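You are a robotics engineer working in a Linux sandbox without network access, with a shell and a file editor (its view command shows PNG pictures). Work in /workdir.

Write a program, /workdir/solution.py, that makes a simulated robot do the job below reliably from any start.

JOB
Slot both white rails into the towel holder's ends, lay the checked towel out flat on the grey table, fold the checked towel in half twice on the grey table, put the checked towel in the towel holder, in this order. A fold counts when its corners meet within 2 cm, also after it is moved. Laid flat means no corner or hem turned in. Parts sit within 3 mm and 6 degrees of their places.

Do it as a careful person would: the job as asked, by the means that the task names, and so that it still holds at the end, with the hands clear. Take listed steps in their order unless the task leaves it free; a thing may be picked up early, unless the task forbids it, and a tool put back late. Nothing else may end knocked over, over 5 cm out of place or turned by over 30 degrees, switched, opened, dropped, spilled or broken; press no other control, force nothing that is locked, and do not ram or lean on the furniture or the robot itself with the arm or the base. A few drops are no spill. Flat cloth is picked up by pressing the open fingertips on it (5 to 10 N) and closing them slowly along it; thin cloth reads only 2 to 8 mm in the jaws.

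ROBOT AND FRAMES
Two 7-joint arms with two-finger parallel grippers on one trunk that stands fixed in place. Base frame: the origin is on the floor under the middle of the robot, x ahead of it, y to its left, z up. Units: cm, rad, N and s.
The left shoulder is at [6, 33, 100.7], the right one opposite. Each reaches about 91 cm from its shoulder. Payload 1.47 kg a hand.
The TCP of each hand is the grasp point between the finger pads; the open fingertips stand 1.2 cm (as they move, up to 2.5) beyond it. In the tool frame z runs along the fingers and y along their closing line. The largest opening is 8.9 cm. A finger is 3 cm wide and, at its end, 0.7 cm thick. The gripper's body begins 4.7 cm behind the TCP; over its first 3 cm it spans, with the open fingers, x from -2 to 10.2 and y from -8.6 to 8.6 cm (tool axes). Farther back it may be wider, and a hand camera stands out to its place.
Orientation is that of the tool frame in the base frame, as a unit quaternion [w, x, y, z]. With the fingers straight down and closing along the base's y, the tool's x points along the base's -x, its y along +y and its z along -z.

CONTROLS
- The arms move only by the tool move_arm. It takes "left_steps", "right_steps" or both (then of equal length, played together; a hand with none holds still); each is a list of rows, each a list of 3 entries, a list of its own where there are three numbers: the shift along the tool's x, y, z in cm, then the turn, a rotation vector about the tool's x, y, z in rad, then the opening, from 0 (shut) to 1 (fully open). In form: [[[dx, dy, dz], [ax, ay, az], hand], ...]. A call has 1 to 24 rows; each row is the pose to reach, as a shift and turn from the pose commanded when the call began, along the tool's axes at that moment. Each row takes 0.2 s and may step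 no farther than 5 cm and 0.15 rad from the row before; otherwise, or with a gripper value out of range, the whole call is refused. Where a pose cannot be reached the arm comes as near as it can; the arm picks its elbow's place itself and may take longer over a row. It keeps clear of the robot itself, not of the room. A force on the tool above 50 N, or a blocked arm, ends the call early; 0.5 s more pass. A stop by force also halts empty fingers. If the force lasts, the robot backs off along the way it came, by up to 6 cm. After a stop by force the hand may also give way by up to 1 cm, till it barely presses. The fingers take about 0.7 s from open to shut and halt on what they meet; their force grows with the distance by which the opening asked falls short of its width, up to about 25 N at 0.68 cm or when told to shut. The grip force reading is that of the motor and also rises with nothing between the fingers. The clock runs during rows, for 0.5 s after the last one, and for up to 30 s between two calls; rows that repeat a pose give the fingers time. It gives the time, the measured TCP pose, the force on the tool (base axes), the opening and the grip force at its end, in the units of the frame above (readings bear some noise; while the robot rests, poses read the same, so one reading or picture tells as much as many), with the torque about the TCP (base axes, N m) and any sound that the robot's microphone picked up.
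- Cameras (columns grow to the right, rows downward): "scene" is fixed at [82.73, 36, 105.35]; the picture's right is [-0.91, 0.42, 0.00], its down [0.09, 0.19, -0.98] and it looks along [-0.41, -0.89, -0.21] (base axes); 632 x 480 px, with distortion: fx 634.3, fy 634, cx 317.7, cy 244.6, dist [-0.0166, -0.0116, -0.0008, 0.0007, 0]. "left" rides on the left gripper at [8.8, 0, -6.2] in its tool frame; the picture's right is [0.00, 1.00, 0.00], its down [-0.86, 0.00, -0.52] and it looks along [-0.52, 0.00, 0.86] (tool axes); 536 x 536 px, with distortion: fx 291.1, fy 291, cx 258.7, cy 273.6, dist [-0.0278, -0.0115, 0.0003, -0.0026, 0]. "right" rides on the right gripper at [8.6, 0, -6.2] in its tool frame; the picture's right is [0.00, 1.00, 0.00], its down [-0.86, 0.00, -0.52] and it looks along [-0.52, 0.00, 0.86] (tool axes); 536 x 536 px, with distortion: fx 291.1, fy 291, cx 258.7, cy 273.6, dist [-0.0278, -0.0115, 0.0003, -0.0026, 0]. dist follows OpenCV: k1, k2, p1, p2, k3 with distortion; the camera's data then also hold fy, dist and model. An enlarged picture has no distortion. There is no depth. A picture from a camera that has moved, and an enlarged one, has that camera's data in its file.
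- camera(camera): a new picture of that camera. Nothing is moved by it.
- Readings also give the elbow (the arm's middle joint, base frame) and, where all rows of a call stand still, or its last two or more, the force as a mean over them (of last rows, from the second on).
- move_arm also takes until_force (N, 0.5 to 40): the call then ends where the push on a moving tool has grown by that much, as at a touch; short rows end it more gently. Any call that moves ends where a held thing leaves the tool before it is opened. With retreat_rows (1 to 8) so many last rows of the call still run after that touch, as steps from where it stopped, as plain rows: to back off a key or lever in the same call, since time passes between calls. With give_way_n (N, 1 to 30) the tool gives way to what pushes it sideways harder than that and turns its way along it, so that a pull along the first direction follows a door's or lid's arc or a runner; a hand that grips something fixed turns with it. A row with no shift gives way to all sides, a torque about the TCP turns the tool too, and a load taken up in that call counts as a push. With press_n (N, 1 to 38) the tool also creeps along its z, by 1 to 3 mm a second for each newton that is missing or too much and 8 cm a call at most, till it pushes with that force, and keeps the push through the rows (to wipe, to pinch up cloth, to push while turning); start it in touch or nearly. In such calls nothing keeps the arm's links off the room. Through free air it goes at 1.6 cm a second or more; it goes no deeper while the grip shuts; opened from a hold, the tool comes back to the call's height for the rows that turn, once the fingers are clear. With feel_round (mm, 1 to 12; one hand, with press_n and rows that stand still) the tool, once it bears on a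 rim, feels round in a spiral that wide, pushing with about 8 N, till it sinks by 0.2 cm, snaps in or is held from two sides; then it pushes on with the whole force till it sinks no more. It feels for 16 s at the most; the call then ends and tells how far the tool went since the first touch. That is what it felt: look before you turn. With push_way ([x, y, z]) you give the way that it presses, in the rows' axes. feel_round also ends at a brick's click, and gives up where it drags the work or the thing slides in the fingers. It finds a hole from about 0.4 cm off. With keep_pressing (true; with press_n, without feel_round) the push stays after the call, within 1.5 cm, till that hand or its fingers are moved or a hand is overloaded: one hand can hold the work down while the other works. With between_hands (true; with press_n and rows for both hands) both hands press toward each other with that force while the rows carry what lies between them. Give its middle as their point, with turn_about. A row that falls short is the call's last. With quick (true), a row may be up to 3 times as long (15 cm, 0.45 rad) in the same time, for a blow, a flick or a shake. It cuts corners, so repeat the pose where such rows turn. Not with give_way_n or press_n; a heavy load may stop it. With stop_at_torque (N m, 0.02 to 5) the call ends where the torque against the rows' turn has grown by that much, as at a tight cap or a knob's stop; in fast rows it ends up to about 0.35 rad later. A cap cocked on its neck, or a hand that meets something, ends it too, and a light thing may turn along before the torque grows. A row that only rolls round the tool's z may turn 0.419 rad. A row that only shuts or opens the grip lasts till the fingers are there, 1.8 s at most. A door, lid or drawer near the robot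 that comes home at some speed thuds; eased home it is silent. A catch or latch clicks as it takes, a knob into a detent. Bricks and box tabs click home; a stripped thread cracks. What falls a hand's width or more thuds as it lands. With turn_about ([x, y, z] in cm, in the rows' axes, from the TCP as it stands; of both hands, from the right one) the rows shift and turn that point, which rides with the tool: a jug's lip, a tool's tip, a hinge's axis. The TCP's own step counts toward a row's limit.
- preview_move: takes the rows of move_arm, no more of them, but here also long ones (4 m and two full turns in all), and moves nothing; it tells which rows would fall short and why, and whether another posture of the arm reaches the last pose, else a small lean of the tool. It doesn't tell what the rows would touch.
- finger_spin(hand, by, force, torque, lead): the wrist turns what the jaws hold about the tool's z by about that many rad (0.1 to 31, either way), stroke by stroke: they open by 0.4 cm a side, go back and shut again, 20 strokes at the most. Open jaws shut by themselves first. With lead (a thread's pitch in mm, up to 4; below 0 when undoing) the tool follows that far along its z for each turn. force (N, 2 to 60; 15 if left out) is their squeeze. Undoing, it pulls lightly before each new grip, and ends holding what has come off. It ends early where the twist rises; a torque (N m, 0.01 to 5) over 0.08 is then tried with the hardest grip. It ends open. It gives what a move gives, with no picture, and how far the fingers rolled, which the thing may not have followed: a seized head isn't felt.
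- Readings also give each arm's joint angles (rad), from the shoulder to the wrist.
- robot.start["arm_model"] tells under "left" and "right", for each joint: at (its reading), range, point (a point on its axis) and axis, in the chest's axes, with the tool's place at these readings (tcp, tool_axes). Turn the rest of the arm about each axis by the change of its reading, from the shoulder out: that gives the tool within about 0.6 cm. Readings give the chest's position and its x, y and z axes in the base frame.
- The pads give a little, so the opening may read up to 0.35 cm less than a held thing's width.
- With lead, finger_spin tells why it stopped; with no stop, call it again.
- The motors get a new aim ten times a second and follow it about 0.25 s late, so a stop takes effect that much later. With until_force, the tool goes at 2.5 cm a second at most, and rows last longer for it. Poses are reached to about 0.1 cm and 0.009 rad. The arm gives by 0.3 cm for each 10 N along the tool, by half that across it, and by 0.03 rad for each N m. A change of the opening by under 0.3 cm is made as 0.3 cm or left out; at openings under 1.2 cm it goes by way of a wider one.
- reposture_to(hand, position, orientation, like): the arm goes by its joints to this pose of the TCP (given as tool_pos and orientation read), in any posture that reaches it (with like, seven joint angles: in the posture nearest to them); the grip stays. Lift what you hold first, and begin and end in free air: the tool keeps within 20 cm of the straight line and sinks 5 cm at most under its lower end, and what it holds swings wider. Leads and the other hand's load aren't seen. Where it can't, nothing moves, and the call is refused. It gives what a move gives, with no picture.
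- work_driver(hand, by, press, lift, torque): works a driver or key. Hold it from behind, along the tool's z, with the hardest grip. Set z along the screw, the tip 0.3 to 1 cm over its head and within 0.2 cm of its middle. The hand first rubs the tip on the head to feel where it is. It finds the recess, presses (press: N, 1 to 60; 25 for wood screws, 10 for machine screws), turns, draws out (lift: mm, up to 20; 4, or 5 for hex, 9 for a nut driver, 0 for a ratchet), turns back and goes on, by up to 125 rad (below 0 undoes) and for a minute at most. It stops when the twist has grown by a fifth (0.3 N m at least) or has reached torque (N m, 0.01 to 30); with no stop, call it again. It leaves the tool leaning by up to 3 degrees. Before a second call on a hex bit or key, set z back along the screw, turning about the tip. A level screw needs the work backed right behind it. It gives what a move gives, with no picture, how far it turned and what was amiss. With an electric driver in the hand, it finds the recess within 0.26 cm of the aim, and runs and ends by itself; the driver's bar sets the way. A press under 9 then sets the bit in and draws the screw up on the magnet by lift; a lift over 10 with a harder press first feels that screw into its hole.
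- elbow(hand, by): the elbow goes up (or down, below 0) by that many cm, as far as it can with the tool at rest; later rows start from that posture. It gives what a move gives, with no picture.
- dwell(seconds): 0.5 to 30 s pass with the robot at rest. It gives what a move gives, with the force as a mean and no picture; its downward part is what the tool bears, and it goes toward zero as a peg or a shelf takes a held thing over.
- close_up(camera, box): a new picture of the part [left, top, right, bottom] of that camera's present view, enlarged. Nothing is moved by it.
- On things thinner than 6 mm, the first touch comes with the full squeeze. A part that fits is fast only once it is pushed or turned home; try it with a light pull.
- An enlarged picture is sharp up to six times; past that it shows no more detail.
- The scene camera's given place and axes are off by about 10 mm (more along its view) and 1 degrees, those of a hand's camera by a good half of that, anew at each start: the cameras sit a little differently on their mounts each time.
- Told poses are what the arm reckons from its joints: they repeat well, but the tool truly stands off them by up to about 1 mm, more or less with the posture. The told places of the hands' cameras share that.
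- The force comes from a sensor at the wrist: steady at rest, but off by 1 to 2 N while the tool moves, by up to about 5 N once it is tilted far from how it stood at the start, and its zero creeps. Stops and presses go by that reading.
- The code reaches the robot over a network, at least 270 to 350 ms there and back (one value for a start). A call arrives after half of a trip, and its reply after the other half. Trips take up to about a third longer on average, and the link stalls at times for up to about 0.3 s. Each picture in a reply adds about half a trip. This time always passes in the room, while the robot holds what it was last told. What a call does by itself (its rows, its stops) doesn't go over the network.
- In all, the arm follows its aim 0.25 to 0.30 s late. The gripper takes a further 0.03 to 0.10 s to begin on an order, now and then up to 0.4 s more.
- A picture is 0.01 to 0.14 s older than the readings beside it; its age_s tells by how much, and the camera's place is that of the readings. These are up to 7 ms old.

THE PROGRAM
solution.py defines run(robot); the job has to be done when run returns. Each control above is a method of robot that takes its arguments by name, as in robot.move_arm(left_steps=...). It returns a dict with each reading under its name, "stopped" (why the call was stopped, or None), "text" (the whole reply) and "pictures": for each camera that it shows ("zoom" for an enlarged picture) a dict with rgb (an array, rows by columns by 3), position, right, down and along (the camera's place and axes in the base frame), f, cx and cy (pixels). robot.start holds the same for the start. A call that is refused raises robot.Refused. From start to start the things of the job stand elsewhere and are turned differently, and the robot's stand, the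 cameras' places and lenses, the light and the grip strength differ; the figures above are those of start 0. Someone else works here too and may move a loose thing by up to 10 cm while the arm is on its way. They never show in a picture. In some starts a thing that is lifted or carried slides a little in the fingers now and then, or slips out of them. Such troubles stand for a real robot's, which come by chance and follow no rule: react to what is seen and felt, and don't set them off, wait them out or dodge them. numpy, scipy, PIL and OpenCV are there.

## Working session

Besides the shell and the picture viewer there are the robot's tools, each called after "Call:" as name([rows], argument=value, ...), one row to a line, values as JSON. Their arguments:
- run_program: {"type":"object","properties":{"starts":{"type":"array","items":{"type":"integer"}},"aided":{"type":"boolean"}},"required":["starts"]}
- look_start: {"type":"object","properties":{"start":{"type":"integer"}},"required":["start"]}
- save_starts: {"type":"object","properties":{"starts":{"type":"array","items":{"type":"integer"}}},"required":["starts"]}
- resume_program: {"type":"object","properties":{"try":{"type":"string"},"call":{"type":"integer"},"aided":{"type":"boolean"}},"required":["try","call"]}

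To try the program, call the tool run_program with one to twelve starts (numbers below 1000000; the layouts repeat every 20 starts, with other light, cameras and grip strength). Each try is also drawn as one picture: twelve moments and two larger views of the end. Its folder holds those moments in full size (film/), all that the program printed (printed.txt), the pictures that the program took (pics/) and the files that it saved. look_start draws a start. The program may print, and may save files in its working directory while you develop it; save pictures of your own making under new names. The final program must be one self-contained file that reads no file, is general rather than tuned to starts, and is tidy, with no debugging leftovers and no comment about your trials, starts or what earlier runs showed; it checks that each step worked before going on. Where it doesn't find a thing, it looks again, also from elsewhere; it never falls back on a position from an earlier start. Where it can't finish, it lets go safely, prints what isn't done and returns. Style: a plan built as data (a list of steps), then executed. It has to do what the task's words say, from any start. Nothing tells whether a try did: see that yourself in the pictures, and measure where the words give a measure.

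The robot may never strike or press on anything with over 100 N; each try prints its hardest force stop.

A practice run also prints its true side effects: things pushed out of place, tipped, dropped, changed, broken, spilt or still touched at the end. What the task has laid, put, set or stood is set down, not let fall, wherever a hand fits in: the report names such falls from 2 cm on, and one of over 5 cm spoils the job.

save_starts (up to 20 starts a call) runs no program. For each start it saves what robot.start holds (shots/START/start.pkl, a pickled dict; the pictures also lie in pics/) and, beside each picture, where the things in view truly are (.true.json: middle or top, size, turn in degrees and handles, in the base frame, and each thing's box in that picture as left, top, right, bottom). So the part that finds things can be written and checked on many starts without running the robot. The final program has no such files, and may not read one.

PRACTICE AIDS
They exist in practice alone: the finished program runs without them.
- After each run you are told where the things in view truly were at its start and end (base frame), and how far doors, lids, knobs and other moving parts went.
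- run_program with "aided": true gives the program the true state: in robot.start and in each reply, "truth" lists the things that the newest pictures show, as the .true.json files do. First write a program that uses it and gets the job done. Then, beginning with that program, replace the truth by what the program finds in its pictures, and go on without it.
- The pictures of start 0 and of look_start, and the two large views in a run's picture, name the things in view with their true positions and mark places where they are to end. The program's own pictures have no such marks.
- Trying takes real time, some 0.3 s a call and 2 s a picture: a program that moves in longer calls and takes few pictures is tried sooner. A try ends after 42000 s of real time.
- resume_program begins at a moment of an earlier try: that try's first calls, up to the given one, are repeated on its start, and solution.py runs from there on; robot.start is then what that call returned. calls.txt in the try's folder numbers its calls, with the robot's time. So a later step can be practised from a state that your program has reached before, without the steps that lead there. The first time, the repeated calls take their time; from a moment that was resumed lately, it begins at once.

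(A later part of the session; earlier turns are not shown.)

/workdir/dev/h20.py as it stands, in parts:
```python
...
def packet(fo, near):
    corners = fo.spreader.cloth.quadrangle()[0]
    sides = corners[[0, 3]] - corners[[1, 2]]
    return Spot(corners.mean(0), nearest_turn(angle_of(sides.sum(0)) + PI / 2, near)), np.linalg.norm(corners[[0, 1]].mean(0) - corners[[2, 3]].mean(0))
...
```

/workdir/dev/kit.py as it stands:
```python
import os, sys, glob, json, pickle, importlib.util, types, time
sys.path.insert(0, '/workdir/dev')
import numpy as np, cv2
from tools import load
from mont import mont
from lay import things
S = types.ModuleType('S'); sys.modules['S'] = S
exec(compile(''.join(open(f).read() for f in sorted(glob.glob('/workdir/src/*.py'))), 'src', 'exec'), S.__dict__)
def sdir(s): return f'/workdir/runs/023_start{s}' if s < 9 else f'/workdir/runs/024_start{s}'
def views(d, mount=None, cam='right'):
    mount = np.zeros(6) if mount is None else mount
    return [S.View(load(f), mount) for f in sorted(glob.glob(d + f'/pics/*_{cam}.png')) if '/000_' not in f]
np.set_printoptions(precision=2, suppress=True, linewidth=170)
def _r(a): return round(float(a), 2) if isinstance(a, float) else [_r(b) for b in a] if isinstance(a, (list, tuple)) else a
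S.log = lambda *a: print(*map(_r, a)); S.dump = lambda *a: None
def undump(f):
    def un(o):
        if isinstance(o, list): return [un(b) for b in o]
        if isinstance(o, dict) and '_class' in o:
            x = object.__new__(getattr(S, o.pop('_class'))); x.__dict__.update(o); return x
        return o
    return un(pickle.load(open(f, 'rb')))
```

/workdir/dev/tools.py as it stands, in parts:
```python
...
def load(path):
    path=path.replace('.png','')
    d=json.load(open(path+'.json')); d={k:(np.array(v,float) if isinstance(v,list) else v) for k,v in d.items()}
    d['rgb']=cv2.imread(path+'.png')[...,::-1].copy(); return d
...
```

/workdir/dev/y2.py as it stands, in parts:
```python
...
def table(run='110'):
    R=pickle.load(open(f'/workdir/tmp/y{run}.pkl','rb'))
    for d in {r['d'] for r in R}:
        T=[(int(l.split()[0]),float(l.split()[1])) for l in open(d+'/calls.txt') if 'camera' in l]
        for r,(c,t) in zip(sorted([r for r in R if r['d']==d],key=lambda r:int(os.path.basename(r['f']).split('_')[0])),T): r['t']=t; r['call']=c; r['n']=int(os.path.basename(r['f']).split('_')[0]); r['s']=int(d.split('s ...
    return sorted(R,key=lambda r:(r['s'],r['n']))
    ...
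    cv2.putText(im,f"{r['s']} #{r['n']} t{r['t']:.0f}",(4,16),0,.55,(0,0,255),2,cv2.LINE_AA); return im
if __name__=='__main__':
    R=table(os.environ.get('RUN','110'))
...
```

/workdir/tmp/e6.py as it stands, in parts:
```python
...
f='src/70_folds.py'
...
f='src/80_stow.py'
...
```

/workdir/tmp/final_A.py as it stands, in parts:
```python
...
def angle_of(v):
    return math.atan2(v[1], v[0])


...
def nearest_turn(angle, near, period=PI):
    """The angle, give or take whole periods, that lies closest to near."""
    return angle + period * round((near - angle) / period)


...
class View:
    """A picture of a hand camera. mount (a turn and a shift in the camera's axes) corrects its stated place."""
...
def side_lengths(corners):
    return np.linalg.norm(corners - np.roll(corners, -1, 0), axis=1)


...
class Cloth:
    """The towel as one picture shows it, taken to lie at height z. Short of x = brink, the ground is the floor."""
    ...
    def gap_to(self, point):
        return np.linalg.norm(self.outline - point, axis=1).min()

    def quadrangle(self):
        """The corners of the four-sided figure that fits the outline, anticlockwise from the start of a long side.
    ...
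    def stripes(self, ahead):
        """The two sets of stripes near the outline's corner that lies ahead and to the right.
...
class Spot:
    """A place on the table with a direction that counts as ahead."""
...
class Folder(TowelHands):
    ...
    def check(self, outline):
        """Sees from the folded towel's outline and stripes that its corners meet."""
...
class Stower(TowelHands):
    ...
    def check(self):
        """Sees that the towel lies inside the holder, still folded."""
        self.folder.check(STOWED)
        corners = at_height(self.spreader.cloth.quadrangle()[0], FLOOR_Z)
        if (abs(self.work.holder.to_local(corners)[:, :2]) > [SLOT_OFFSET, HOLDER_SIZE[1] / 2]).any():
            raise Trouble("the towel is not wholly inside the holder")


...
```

```bash
cd /workdir/dev; cat > y4.py <<'E'
from y2 import *
import multiprocessing as mp, math
S.truth=lambda *a:None
SEQ='''348:186,208,239,246,257,272 349:178,202,234,241,259,263 349:373,395,427,434,451,455 349:626,648,678,685,697,713 350:540,561,609,614 350:734,754,804,809 350:934,954,985,992,1006
351:781,802,834,841,857 352:174,196,229,239,252,267,271 353:577,598,645,649 353:875,895,924,932,942,956 354:182,203,235,243,258,262 355:437,457,489,497,511 356:336,356,387,396,410 357:208,230,262,270,286
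358:217,238,272,280,295,299 358:537,557,588,595,610 359:263,283,315,323,338,343 359:577,597,687,692 359:927,947,994'''.split()
M=pickle.load(open('/workdir/tmp/mount110.pkl','rb')); R=table()
HOLD={348:(55.4,-29.6),349:(41.6,-49),350:(56.8,-55.6),351:(55.1,-57.5),352:(48.5,-33.4),353:(47,-60.3),354:(48.8,-38.6),355:(56.1,-51.7),356:(44.8,-53.3),357:(52,-41.2),358:(50.9,-50),359:(46.7,-39.8)}
def stages(seq):
    s,ns=seq.split(':'); s=int(s); rs=[[r for r in R if r['s']==s and r['n']==int(n)][0] for n in ns.split(',')]
    cloth=lambda r,z:S.Cloth(S.View(load(r['f']),M[s]),r['centre'],15,z)
    flat=cloth(rs[0],74.2); q=flat.quadrangle()[0]
    sp=types.SimpleNamespace(table=types.SimpleNamespace(room=lambda *a:np.ones(1)))
    fo=object.__new__(S.Folder); fo.spreader=sp; fo.margins=flat.stripes(S.nearest_turn(S.angle_of(q[1]-q[0]),0)).offsets; fo.flat=flat
    for k,r in enumerate(rs[1:]):
        inside=math.dist(r['centre'],HOLD[s])<8
        outline=S.HALF if k==0 else S.STOWED if inside else S.QUARTER
        fo.packet=S.Spot(r['centre'],[.8,1.5][k] if k<2 or (not inside and math.dist(r['centre'],fo.packet.centre)<1 and k==2) and (k:=1) else fo.packet.angle if inside else S.angle_of(r['centre']-HOLD[s]))
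        def obs(dist,z): sp.cloth=cloth(r,z); return sp.cloth
        sp.observe=obs
        yield s,r,outline,fo
def one(seq):
    L=[]
    for s,r,outline,fo in stages(seq):
        out=[]; S.log=lambda *a:out.append(a)
        try: fo.check(outline); ok='ok '
        except S.Trouble: ok='BAD'
        g={a[0]:a[1:] for a in out}; f=g['folded']; c=fo.spreader.cloth
        if outline is S.HALF:
            q,st=fo.flat.quadrangle(); L.append(f"{s} flat {S.side_lengths(q).round(1)} stray {st:.2f} gaps {np.round([fo.flat.gap_to(x) for x in q],2)} margins {fo.margins}")
        L.append(f"   {r['n']:4d} {'HQS'[[S.HALF,S.QUARTER,S.STOWED].index(outline)]} {ok} spread {g['spread'][0]:.1f} white {g['spread'][2]:.1f} stray {f[1]:.1f} dl {f[2][0]-outline.length:.1f} dw {f[2][1]-outline.width:.1f} ends {f[0][1]-f[0][3]:.1f} gaps {np.round([c.gap_to(x) for x in c.quadrangle()[0]],1)}"+(' beyond %.1f beside %.1f lag %.1f'%(g['proud'][0],g['proud'][1],g['proud'][3]) if 'proud' in g else ''))
    return '\n'.join(L)
if __name__=='__main__':
    with mp.Pool(2) as P: print('\n'.join(P.map(one,SEQ)))
E
time python3 y4.py
```

```text
348 flat [47.6 33.2 47.3 33.5] stray 0.41 gaps [0.21 0.41 0.38 0.39] margins [0.32 5.31]
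    208 H ok  spread 0.3 white 0.0 stray 0.3 dl 0.6 dw -0.5 ends -0.4 gaps [0.3 0.3 0.1 0.1]
    239 Q ok  spread 1.5 white 0.0 stray 0.7 dl -0.5 dw 0.8 ends -0.7 gaps [0.1 0.2 0.1 0.7] beyond 0.3 beside 0.6 lag 0.5
    246 Q ok  spread 1.7 white 0.0 stray 0.8 dl -0.5 dw 0.9 ends 0.8 gaps [0.1 0.8 0.1 0.1] beyond 0.2 beside 0.7 lag 0.7
    257 Q ok  spread 1.6 white 0.0 stray 0.8 dl -0.2 dw 0.9 ends 0.9 gaps [0.1 0.8 0.  0.1] beyond 0.1 beside 0.7 lag 0.7
    272 S ok  spread 1.7 white 0.0 stray 0.8 dl -0.4 dw 0.9 ends 0.8 gaps [0.2 0.6 0.1 0.3] beyond 0.1 beside 0.7 lag 0.7
349 flat [47.8 33.5 47.5 33.3] stray 0.40 gaps [0.33 0.24 0.4  0.28] margins [0.27 5.26]
    202 H ok  spread 0.3 white 0.0 stray 0.4 dl 0.6 dw -0.6 ends 0.1 gaps [0.3 0.4 0.1 0.1]
    234 Q ok  spread 1.4 white 0.0 stray 0.3 dl -0.4 dw 0.5 ends -0.4 gaps [0.1 0.1 0.1 0.3] beyond 0.2 beside 0.3 lag 0.7
    241 Q ok  spread 1.5 white 0.0 stray 0.3 dl -0.4 dw 0.5 ends -0.4 gaps [0.1 0.1 0.1 0.3] beyond 0.2 beside 0.3 lag 0.7
    259 S BAD spread 2.2 white 0.0 stray 0.7 dl 0.4 dw 1.1 ends -1.8 gaps [0.5 0.6 0.4 0.4] beyond 0.3 beside 0.6 lag 1.2
    263 S BAD spread 2.1 white 0.0 stray 0.8 dl 0.5 dw 1.0 ends -1.7 gaps [0.5 0.6 0.4 0.4] beyond 0.3 beside 0.5 lag 1.1
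349 flat [47.9 33.2 47.5 33.5] stray 0.40 gaps [0.23 0.27 0.07 0.4 ] margins [0.27 5.21]
    395 H ok  spread 0.3 white 0.0 stray 0.4 dl 0.6 dw -0.6 ends 0.2 gaps [0.4 0.4 0.2 0.1]
    427 Q ok  spread 1.6 white 0.0 stray 0.6 dl -0.2 dw 0.6 ends -0.7 gaps [0.1 0.1 0.1 0.6] beyond 0.4 beside 0.7 lag 0.5
    434 Q ok  spread 1.6 white 0.0 stray 0.6 dl -0.2 dw 0.7 ends -0.6 gaps [0.2 0.1 0.1 0.6] beyond 0.3 beside 0.7 lag 0.5
    451 S BAD spread 2.3 white 0.0 stray 0.7 dl -0.8 dw 1.3 ends -2.1 gaps [0.4 0.4 0.3 0.7] beyond 0.4 beside 0.9 lag 1.0
    455 S BAD spread 2.4 white 0.0 stray 0.8 dl -0.7 dw 1.3 ends -2.0 gaps [0.4 0.3 0.3 0.8] beyond 0.5 beside 0.9 lag 1.0
349 flat [47.8 33.3 47.5 33.5] stray 0.54 gaps [0.51 0.42 0.54 0.51] margins [5.41 5.31]
    648 H ok  spread 0.3 white 0.0 stray 1.1 dl 1.1 dw -0.3 ends 0.2 gaps [0.6 0.9 1.1 0.1]
    678 Q ok  spread 1.7 white 0.0 stray 0.7 dl -0.5 dw 0.9 ends -0.8 gaps [0.3 0.1 0.2 0.7] beyond 0.0 beside 0.7 lag 0.8
    685 Q ok  spread 1.6 white 0.0 stray 0.9 dl -0.4 dw 1.0 ends -0.7 gaps [0.2 0.1 0.1 0.9] beyond 0.0 beside 0.8 lag 0.6
    697 Q ok  spread 1.5 white 0.0 stray 0.9 dl -0.5 dw 0.9 ends -0.8 gaps [0.3 0.2 0.2 0.9] beyond 0.0 beside 0.8 lag 0.5
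    713 S ok  spread 1.7 white 0.0 stray 1.3 dl 0.1 dw 1.1 ends -1.8 gaps [0.5 0.2 0.1 1.3] beyond 0.5 beside 1.1 lag 0.2
350 flat [47.  33.1 47.4 33.3] stray 0.58 gaps [0.15 0.58 0.36 0.46] margins [5.46 4.32]
    561 H ok  spread 0.2 white 0.0 stray 0.7 dl 0.8 dw -0.3 ends -0.2 gaps [0.4 0.7 0.2 0. ]
    609 Q BAD spread 2.1 white 0.4 stray 1.4 dl -0.3 dw 1.3 ends 1.8 gaps [0.1 1.4 0.4 0.3] beyond 0.0 beside 1.7 lag 0.3
    614 Q BAD spread 2.1 white 0.5 stray 1.3 dl -0.2 dw 1.2 ends 2.1 gaps [0.  1.3 0.5 0.2] beyond 0.0 beside 1.8 lag 0.3
350 flat [47.1 33.1 47.7 33.6] stray 0.47 gaps [0.47 0.44 0.15 0.44] margins [0.52 5.31]
    754 H ok  spread 0.1 white 0.0 stray 0.5 dl 0.8 dw -0.6 ends -0.4 gaps [0.3 0.4 0.2 0.1]
    804 Q BAD spread 2.0 white 0.0 stray 1.2 dl -0.0 dw 1.5 ends -1.5 gaps [0.2 0.1 0.  1.2] beyond 0.2 beside 1.3 lag 0.6
    809 Q BAD spread 2.0 white 0.0 stray 1.2 dl -0.0 dw 1.4 ends -1.5 gaps [0.2 0.  0.1 1.2] beyond 0.2 beside 1.3 lag 0.6
350 flat [47.2 33.  47.7 33.5] stray 0.41 gaps [0.2  0.26 0.35 0.06] margins [0.42 4.47]
    954 H ok  spread 0.2 white 0.0 stray 0.5 dl 0.6 dw -0.6 ends -0.3 gaps [0.1 0.3 0.2 0.2]
    985 Q ok  spread 1.3 white 0.0 stray 0.5 dl -0.4 dw 0.2 ends -0.4 gaps [0.4 0.1 0.2 0.5] beyond 0.1 beside 1.1 lag 0.0
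    992 Q ok  spread 1.2 white 0.0 stray 0.6 dl -0.3 dw 0.2 ends 0.3 gaps [0.2 0.6 0.5 0.1] beyond 0.0 beside 1.0 lag 0.0
   1006 S ok  spread 1.3 white 0.0 stray 0.5 dl -0.3 dw 0.3 ends 0.5 gaps [0.3 0.5 0.5 0.2] beyond 0.0 beside 1.1 lag 0.0
351 flat [47.2 33.5 47.4 32.9] stray 0.60 gaps [0.5  0.6  0.52 0.22] margins [5.26 5.41]
    802 H ok  spread 0.3 white 0.0 stray 0.4 dl 0.5 dw -0.4 ends -0.5 gaps [0.2 0.4 0.1 0.1]
    834 Q ok  spread 1.9 white 0.0 stray 0.5 dl -0.4 dw 1.1 ends -0.9 gaps [0.2 0.1 0.1 0.5] beyond 0.3 beside 0.8 lag 0.7
    841 Q ok  spread 2.0 white 0.0 stray 0.5 dl -0.3 dw 1.0 ends -0.9 gaps [0.2 0.1 0.1 0.5] beyond 0.3 beside 1.0 lag 0.7
    857 S BAD spread 1.9 white 0.0 stray 0.7 dl -0.5 dw 1.2 ends -2.0 gaps [0.4 0.5 0.4 0.4] beyond 0.3 beside 1.0 lag 0.6
352 flat [47.2 33.5 47.4 32.8] stray 0.36 gaps [0.31 0.31 0.35 0.34] margins [0.27 4.97]
    196 H ok  spread 0.3 white 0.0 stray 0.6 dl 0.9 dw -0.6 ends -0.1 gaps [0.4 0.6 0.  0.1]
    229 Q ok  spread 1.2 white 0.0 stray 0.8 dl -0.6 dw 0.8 ends -0.9 gaps [0.2 0.2 0.1 0.8] beyond 0.1 beside 1.0 lag 0.0
    239 Q ok  spread 1.1 white 0.0 stray 0.8 dl -0.6 dw 0.7 ends -0.7 gaps [0.3 0.3 0.1 0.8] beyond 0.2 beside 0.9 lag 0.0
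    252 Q ok  spread 1.2 white 0.0 stray 0.6 dl -0.5 dw 0.7 ends -0.8 gaps [0.5 0.3 0.3 0.6] beyond 0.2 beside 0.9 lag 0.0
    267 S BAD spread 2.1 white 0.0 stray 0.8 dl -0.5 dw 1.6 ends -1.7 gaps [0.7 0.5 0.1 0.7] beyond 0.2 beside 1.3 lag 0.7
    271 S BAD spread 2.0 white 0.0 stray 0.7 dl -0.3 dw 1.5 ends -1.7 gaps [0.6 0.5 0.1 0.7] beyond 0.2 beside 1.3 lag 0.6
353 flat [47.6 33.7 47.  33. ] stray 0.63 gaps [0.07 0.63 0.35 0.23] margins [5.91 4.42]
    598 H ok  spread 0.6 white 0.0 stray 0.4 dl 0.7 dw -0.7 ends 0.1 gaps [0.1 0.4 0.2 0.1]
    645 Q BAD spread 5.8 white 0.2 stray 1.7 dl 1.3 dw 3.3 ends 2.9 gaps [0.3 1.7 0.5 0.1] beyond 1.5 beside 1.7 lag 3.2
    649 Q BAD spread 5.7 white 0.3 stray 1.7 dl 1.4 dw 3.3 ends 2.7 gaps [0.3 1.7 0.5 0.1] beyond 1.5 beside 1.7 lag 3.2
353 flat [47.3 33.7 47.6 33.1] stray 0.52 gaps [0.52 0.1  0.38 0.33] margins [5.41 5.21]
    895 H ok  spread 0.4 white 0.0 stray 0.6 dl 0.7 dw -0.4 ends 0.1 gaps [0.1 0.  0.5 0.6]
    924 Q ok  spread 1.9 white 0.0 stray 0.6 dl -0.1 dw 1.1 ends 1.0 gaps [0.3 0.6 0.4 0.2] beyond 0.4 beside 0.9 lag 0.6
    932 Q ok  spread 1.9 white 0.0 stray 0.7 dl -0.0 dw 1.0 ends -1.0 gaps [0.4 0.2 0.2 0.7] beyond 0.5 beside 1.0 lag 0.5
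    942 Q BAD spread 2.1 white 0.0 stray 0.9 dl -0.0 dw 1.1 ends -1.2 gaps [0.5 0.5 0.3 0.9] beyond 0.7 beside 0.9 lag 0.6
    956 S BAD spread 3.5 white 0.0 stray 1.9 dl 1.0 dw 1.5 ends -1.7 gaps [0.5 0.7 0.6 1.9] beyond 2.1 beside 1.1 lag 0.9
354 flat [47.6 33.2 47.5 33.4] stray 0.44 gaps [0.35 0.28 0.44 0.39] margins [0.32 5.16]
    203 H ok  spread 0.3 white 0.0 stray 0.4 dl 0.5 dw -0.5 ends -0.0 gaps [0.3 0.3 0.1 0.1]
    235 Q ok  spread 1.3 white 0.0 stray 0.6 dl -0.5 dw 0.8 ends -0.6 gaps [0.  0.2 0.  0.6] beyond 0.1 beside 0.8 lag 0.3
    243 Q ok  spread 1.3 white 0.0 stray 0.7 dl -0.4 dw 0.8 ends -0.6 gaps [0.1 0.2 0.  0.7] beyond 0.2 beside 0.8 lag 0.3
    258 S BAD spread 2.0 white 0.0 stray 0.7 dl -0.4 dw 1.2 ends -1.4 gaps [0.  0.2 0.2 0.7] beyond 0.3 beside 1.1 lag 0.6
    262 S ok  spread 1.9 white 0.0 stray 0.6 dl -0.4 dw 1.3 ends -1.3 gaps [0.  0.2 0.1 0.6] beyond 0.3 beside 1.0 lag 0.6
355 flat [47.4 33.6 47.4 33.2] stray 0.48 gaps [0.33 0.48 0.48 0.24] margins [5.21 4.32]
    457 H ok  spread 0.2 white 0.0 stray 0.4 dl 0.6 dw -0.3 ends 0.1 gaps [0.1 0.3 0.2 0.2]
    489 Q ok  spread 1.4 white 0.0 stray 0.6 dl -0.2 dw 0.2 ends -0.3 gaps [0.1 0.6 0.  0.6] beyond 0.2 beside 0.5 lag 0.5
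    497 Q ok  spread 1.2 white 0.1 stray 0.6 dl -0.2 dw 0.0 ends -0.1 gaps [0.1 0.6 0.  0.5] beyond 0.3 beside 0.5 lag 0.3
    511 S ok  spread 1.9 white 0.0 stray 0.7 dl -0.2 dw 0.0 ends -1.1 gaps [0.3 0.4 0.2 0.1] beyond 1.4 beside 0.5 lag 0.3
356 flat [47.1 33.1 47.3 33. ] stray 0.64 gaps [0.64 0.41 0.26 0.34] margins [5.16 5.51]
    356 H ok  spread 0.3 white 0.0 stray 0.7 dl 0.5 dw -0.4 ends 0.1 gaps [0.3 0.7 0.3 0.3]
    387 Q ok  spread 1.9 white 0.0 stray 0.4 dl -0.6 dw 0.8 ends -0.8 gaps [0.2 0.1 0.3 0.4] beyond 0.3 beside 0.6 lag 0.9
    396 Q ok  spread 1.9 white 0.0 stray 0.4 dl -0.5 dw 0.7 ends -0.7 gaps [0.2 0.1 0.4 0.4] beyond 0.4 beside 0.6 lag 0.9
    410 S ok  spread 1.9 white 0.0 stray 0.5 dl -0.3 dw 0.8 ends -0.9 gaps [0.2 0.1 0.2 0.5] beyond 0.8 beside 0.6 lag 0.5
357 flat [47.3 33.5 47.5 33. ] stray 0.35 gaps [0.03 0.34 0.28 0.35] margins [0.37 5.16]
    230 H ok  spread 0.2 white 0.0 stray 0.3 dl 0.6 dw -0.5 ends -0.1 gaps [0.3 0.1 0.1 0. ]
    262 Q ok  spread 1.4 white 0.0 stray 0.7 dl -0.4 dw 0.8 ends 0.8 gaps [0.1 0.7 0.2 0.1] beyond 0.0 beside 0.8 lag 0.4
    270 Q ok  spread 1.1 white 0.0 stray 0.6 dl -0.5 dw 0.7 ends -0.6 gaps [0.2 0.2 0.1 0.6] beyond 0.1 beside 0.7 lag 0.2
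    286 S ok  spread 1.3 white 0.0 stray 0.9 dl -0.5 dw 1.0 ends -1.3 gaps [0.2 0.  0.3 0.9] beyond 0.0 beside 0.9 lag 0.3
358 flat [47.1 33.4 47.3 33. ] stray 0.41 gaps [0.41 0.39 0.4  0.13] margins [0.07 4.87]
    238 H ok  spread 0.3 white 0.0 stray 0.4 dl 0.7 dw -0.7 ends 0.0 gaps [0.2 0.4 0.1 0. ]
    272 Q ok  spread 1.2 white 0.0 stray 0.7 dl -0.4 dw 1.0 ends -1.0 gaps [0.1 0.2 0.1 0.7] beyond 0.1 beside 1.0 lag 0.0
    280 Q ok  spread 1.3 white 0.0 stray 0.6 dl -0.3 dw 0.9 ends -0.9 gaps [0.2 0.2 0.1 0.6] beyond 0.3 beside 1.0 lag 0.0
    295 S BAD spread 1.8 white 0.0 stray 0.9 dl -0.9 dw 1.4 ends -2.2 gaps [0.2 0.2 0.4 0.9] beyond 0.3 beside 1.4 lag 0.3
    299 S BAD spread 1.9 white 0.1 stray 0.9 dl -1.0 dw 1.4 ends -2.3 gaps [0.2 0.2 0.4 0.9] beyond 0.2 beside 1.3 lag 0.4
358 flat [46.9 33.8 47.8 32.9] stray 0.49 gaps [0.45 0.38 0.4  0.46] margins [0.42 4.92]
    557 H ok  spread 0.1 white 0.0 stray 0.4 dl 0.5 dw -0.3 ends -0.1 gaps [0.2 0.3 0.1 0.1]
    588 Q ok  spread 1.4 white 0.0 stray 0.9 dl -0.4 dw 0.9 ends -0.6 gaps [0.1 0.2 0.1 0.9] beyond 0.1 beside 1.2 lag 0.0
    595 Q ok  spread 1.4 white 0.0 stray 0.8 dl -0.4 dw 0.9 ends -0.5 gaps [0.1 0.2 0.1 0.8] beyond 0.0 beside 1.1 lag 0.0
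    610 S ok  spread 1.6 white 0.0 stray 0.8 dl -0.9 dw 1.3 ends -1.3 gaps [0.1 0.1 0.1 0.8] beyond 0.0 beside 1.4 lag 0.1
359 flat [47.3 33.5 47.2 33.1] stray 0.48 gaps [0.33 0.42 0.39 0.48] margins [0.27 5.31]
    283 H ok  spread 0.2 white 0.0 stray 0.5 dl 0.7 dw -0.6 ends -0.0 gaps [0.3 0.5 0.2 0.1]
    315 Q ok  spread 1.5 white 0.1 stray 0.7 dl -0.1 dw 0.8 ends -0.5 gaps [0.  0.2 0.2 0.7] beyond 0.1 beside 0.6 lag 0.6
    323 Q ok  spread 1.3 white 0.2 stray 0.7 dl -0.2 dw 0.7 ends 0.4 gaps [0.1 0.7 0.1 0.2] beyond 0.1 beside 0.6 lag 0.5
    338 S BAD spread 2.2 white 0.1 stray 0.8 dl -0.0 dw 1.1 ends 1.8 gaps [0.1 0.8 0.2 0.2] beyond 0.4 beside 0.7 lag 1.0
    343 S BAD spread 2.2 white 0.2 stray 0.8 dl -0.1 dw 1.1 ends 1.8 gaps [0.1 0.8 0.3 0.2] beyond 0.4 beside 0.7 lag 1.0
359 flat [47.6 33.4 47.5 33.1] stray 0.61 gaps [0.15 0.43 0.47 0.61] margins [0.32 4.32]
    597 H ok  spread 0.5 white 0.0 stray 0.6 dl 0.7 dw -0.3 ends -0.1 gaps [0.5 0.6 0.3 0.2]
    687 Q BAD spread 2.4 white 0.1 stray 1.3 dl 0.5 dw 1.3 ends -2.1 gaps [0.3 0.2 0.1 1.3] beyond 0.4 beside 2.0 lag 0.0
    692 Q BAD spread 2.3 white 0.1 stray 1.2 dl 0.5 dw 1.2 ends -1.9 gaps [0.5 0.4 0.1 1.2] beyond 0.5 beside 1.9 lag 0.0
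359 flat [47.6 33.2 47.3 33. ] stray 0.48 gaps [0.15 0.43 0.32 0.48] margins [0.27 5.02]
    947 H ok  spread 0.4 white 0.0 stray 0.6 dl 1.1 dw -0.5 ends -0.5 gaps [0.4 0.5 0.6 0.2]
    994 Q BAD spread 4.1 white 0.1 stray 0.8 dl 0.4 dw 2.1 ends -2.0 gaps [0.3 0.1 0.1 0.8] beyond 0.2 beside 0.5 lag 3.2
real	0m7.334s
user	0m13.145s
sys	0m0.705s
```

```bash
cd /workdir/dev; python3 y2.py 18 4 430 353:895,924,942,956 358:238,272,280,295 358:557,588,595,610 359:283,315,323,338
```

```text
(no output)
```

View /workdir/tmp/m.png

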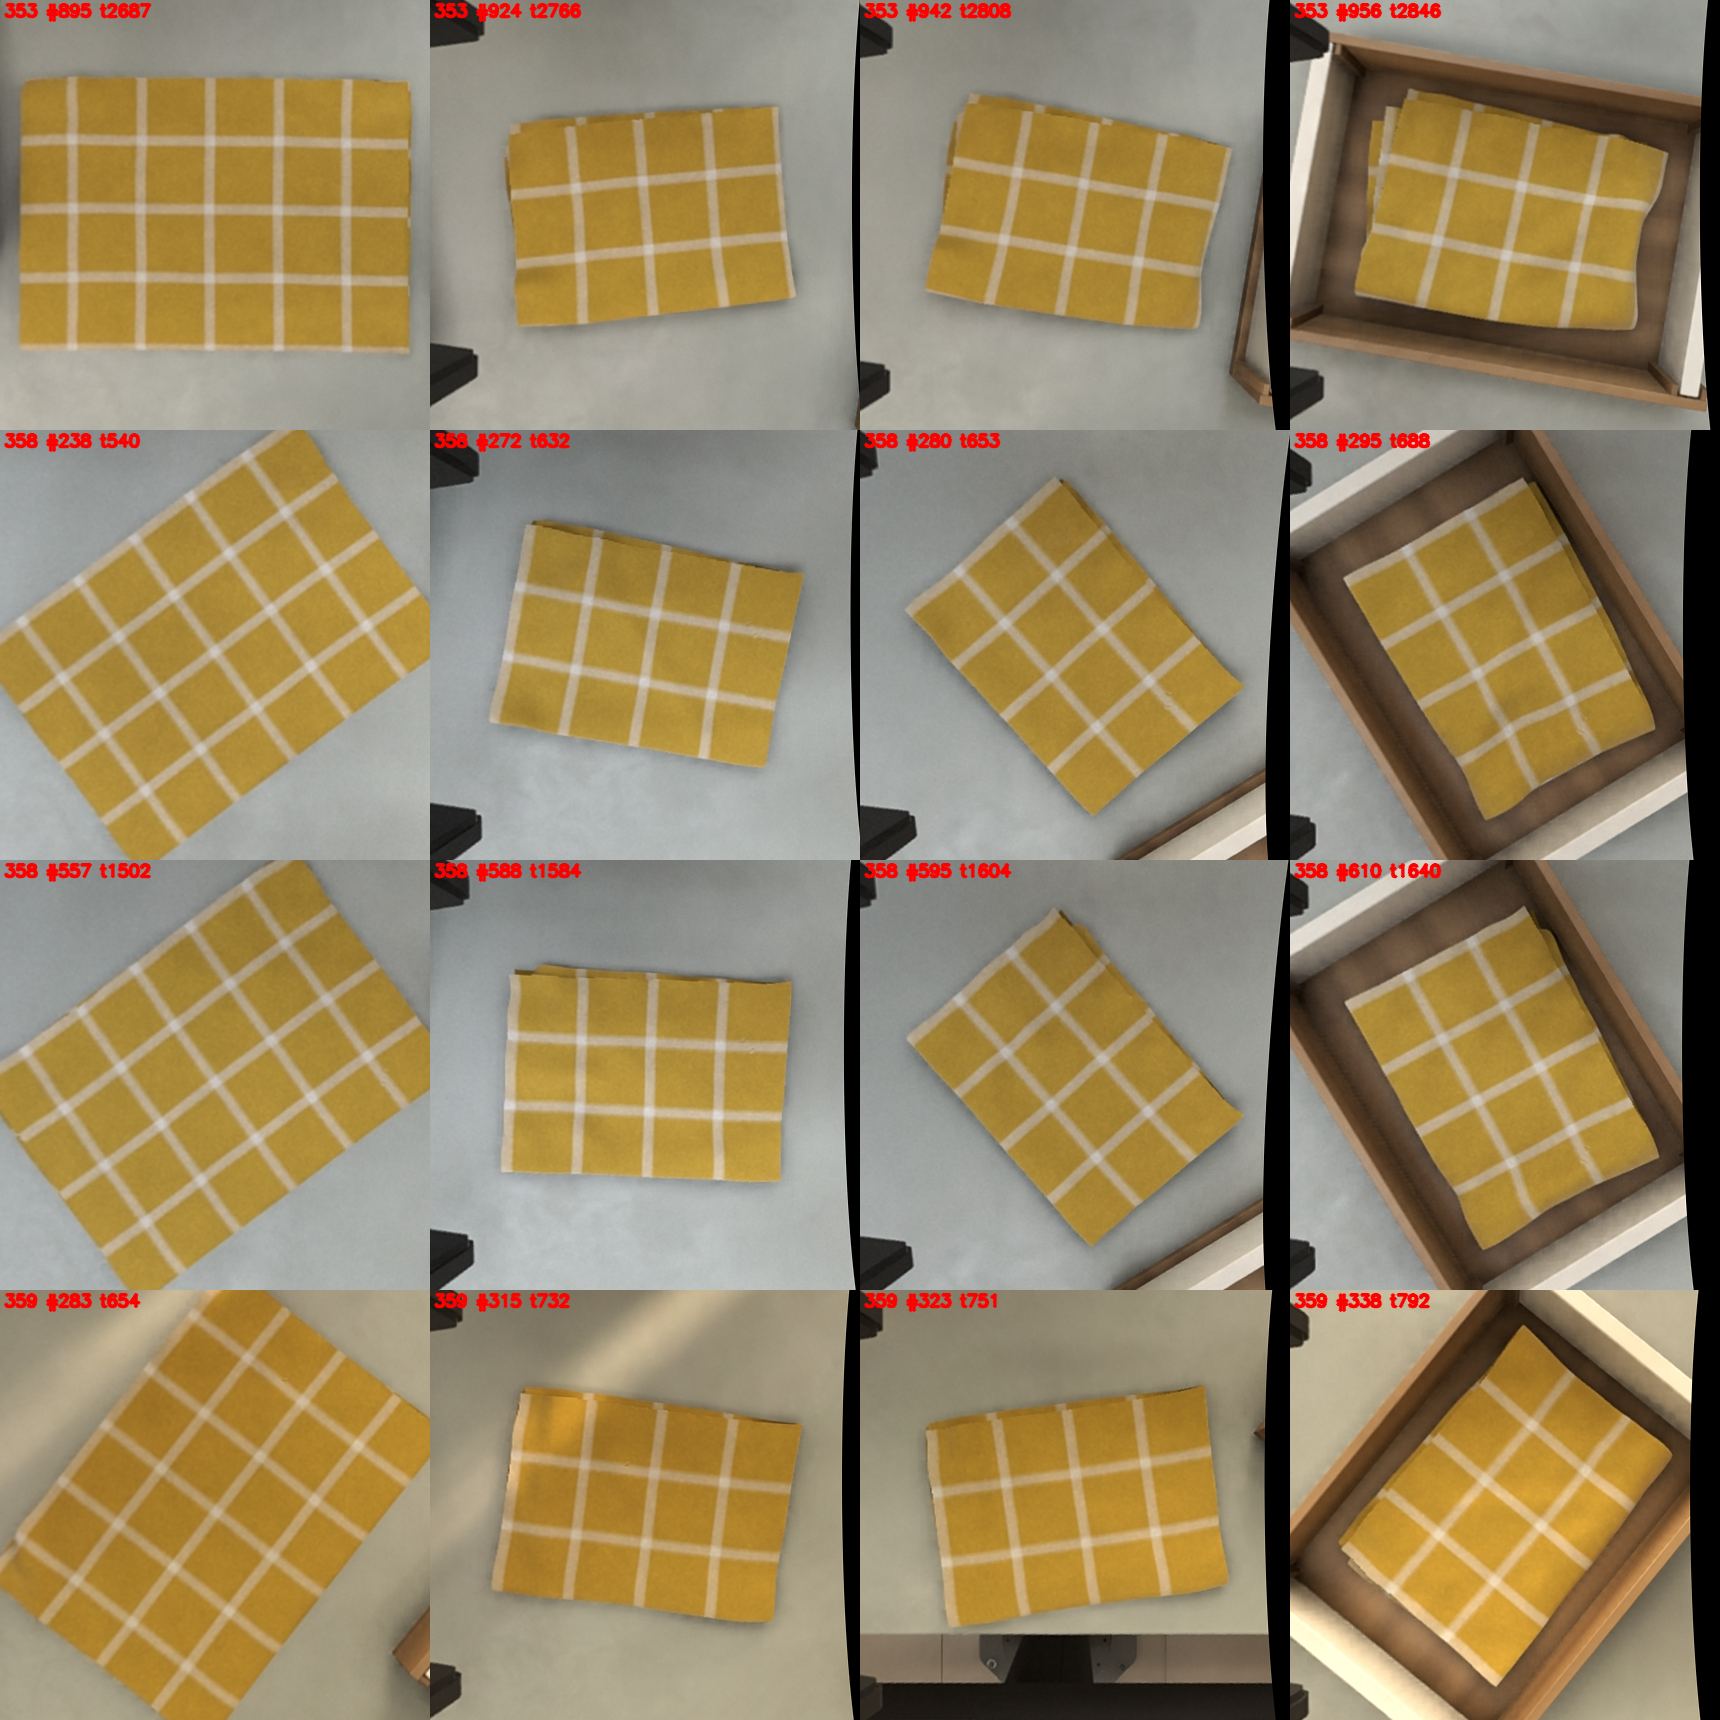

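```bash
cd /workdir/dev; python3 y2.py 32 6 300 353:222,231,241,255,264,283,300,310,320,343,353,372,389,398,407,433,438,487,504,512,525,542,559,567,577,757,774,783,795,803
```

```text
(no output)
```

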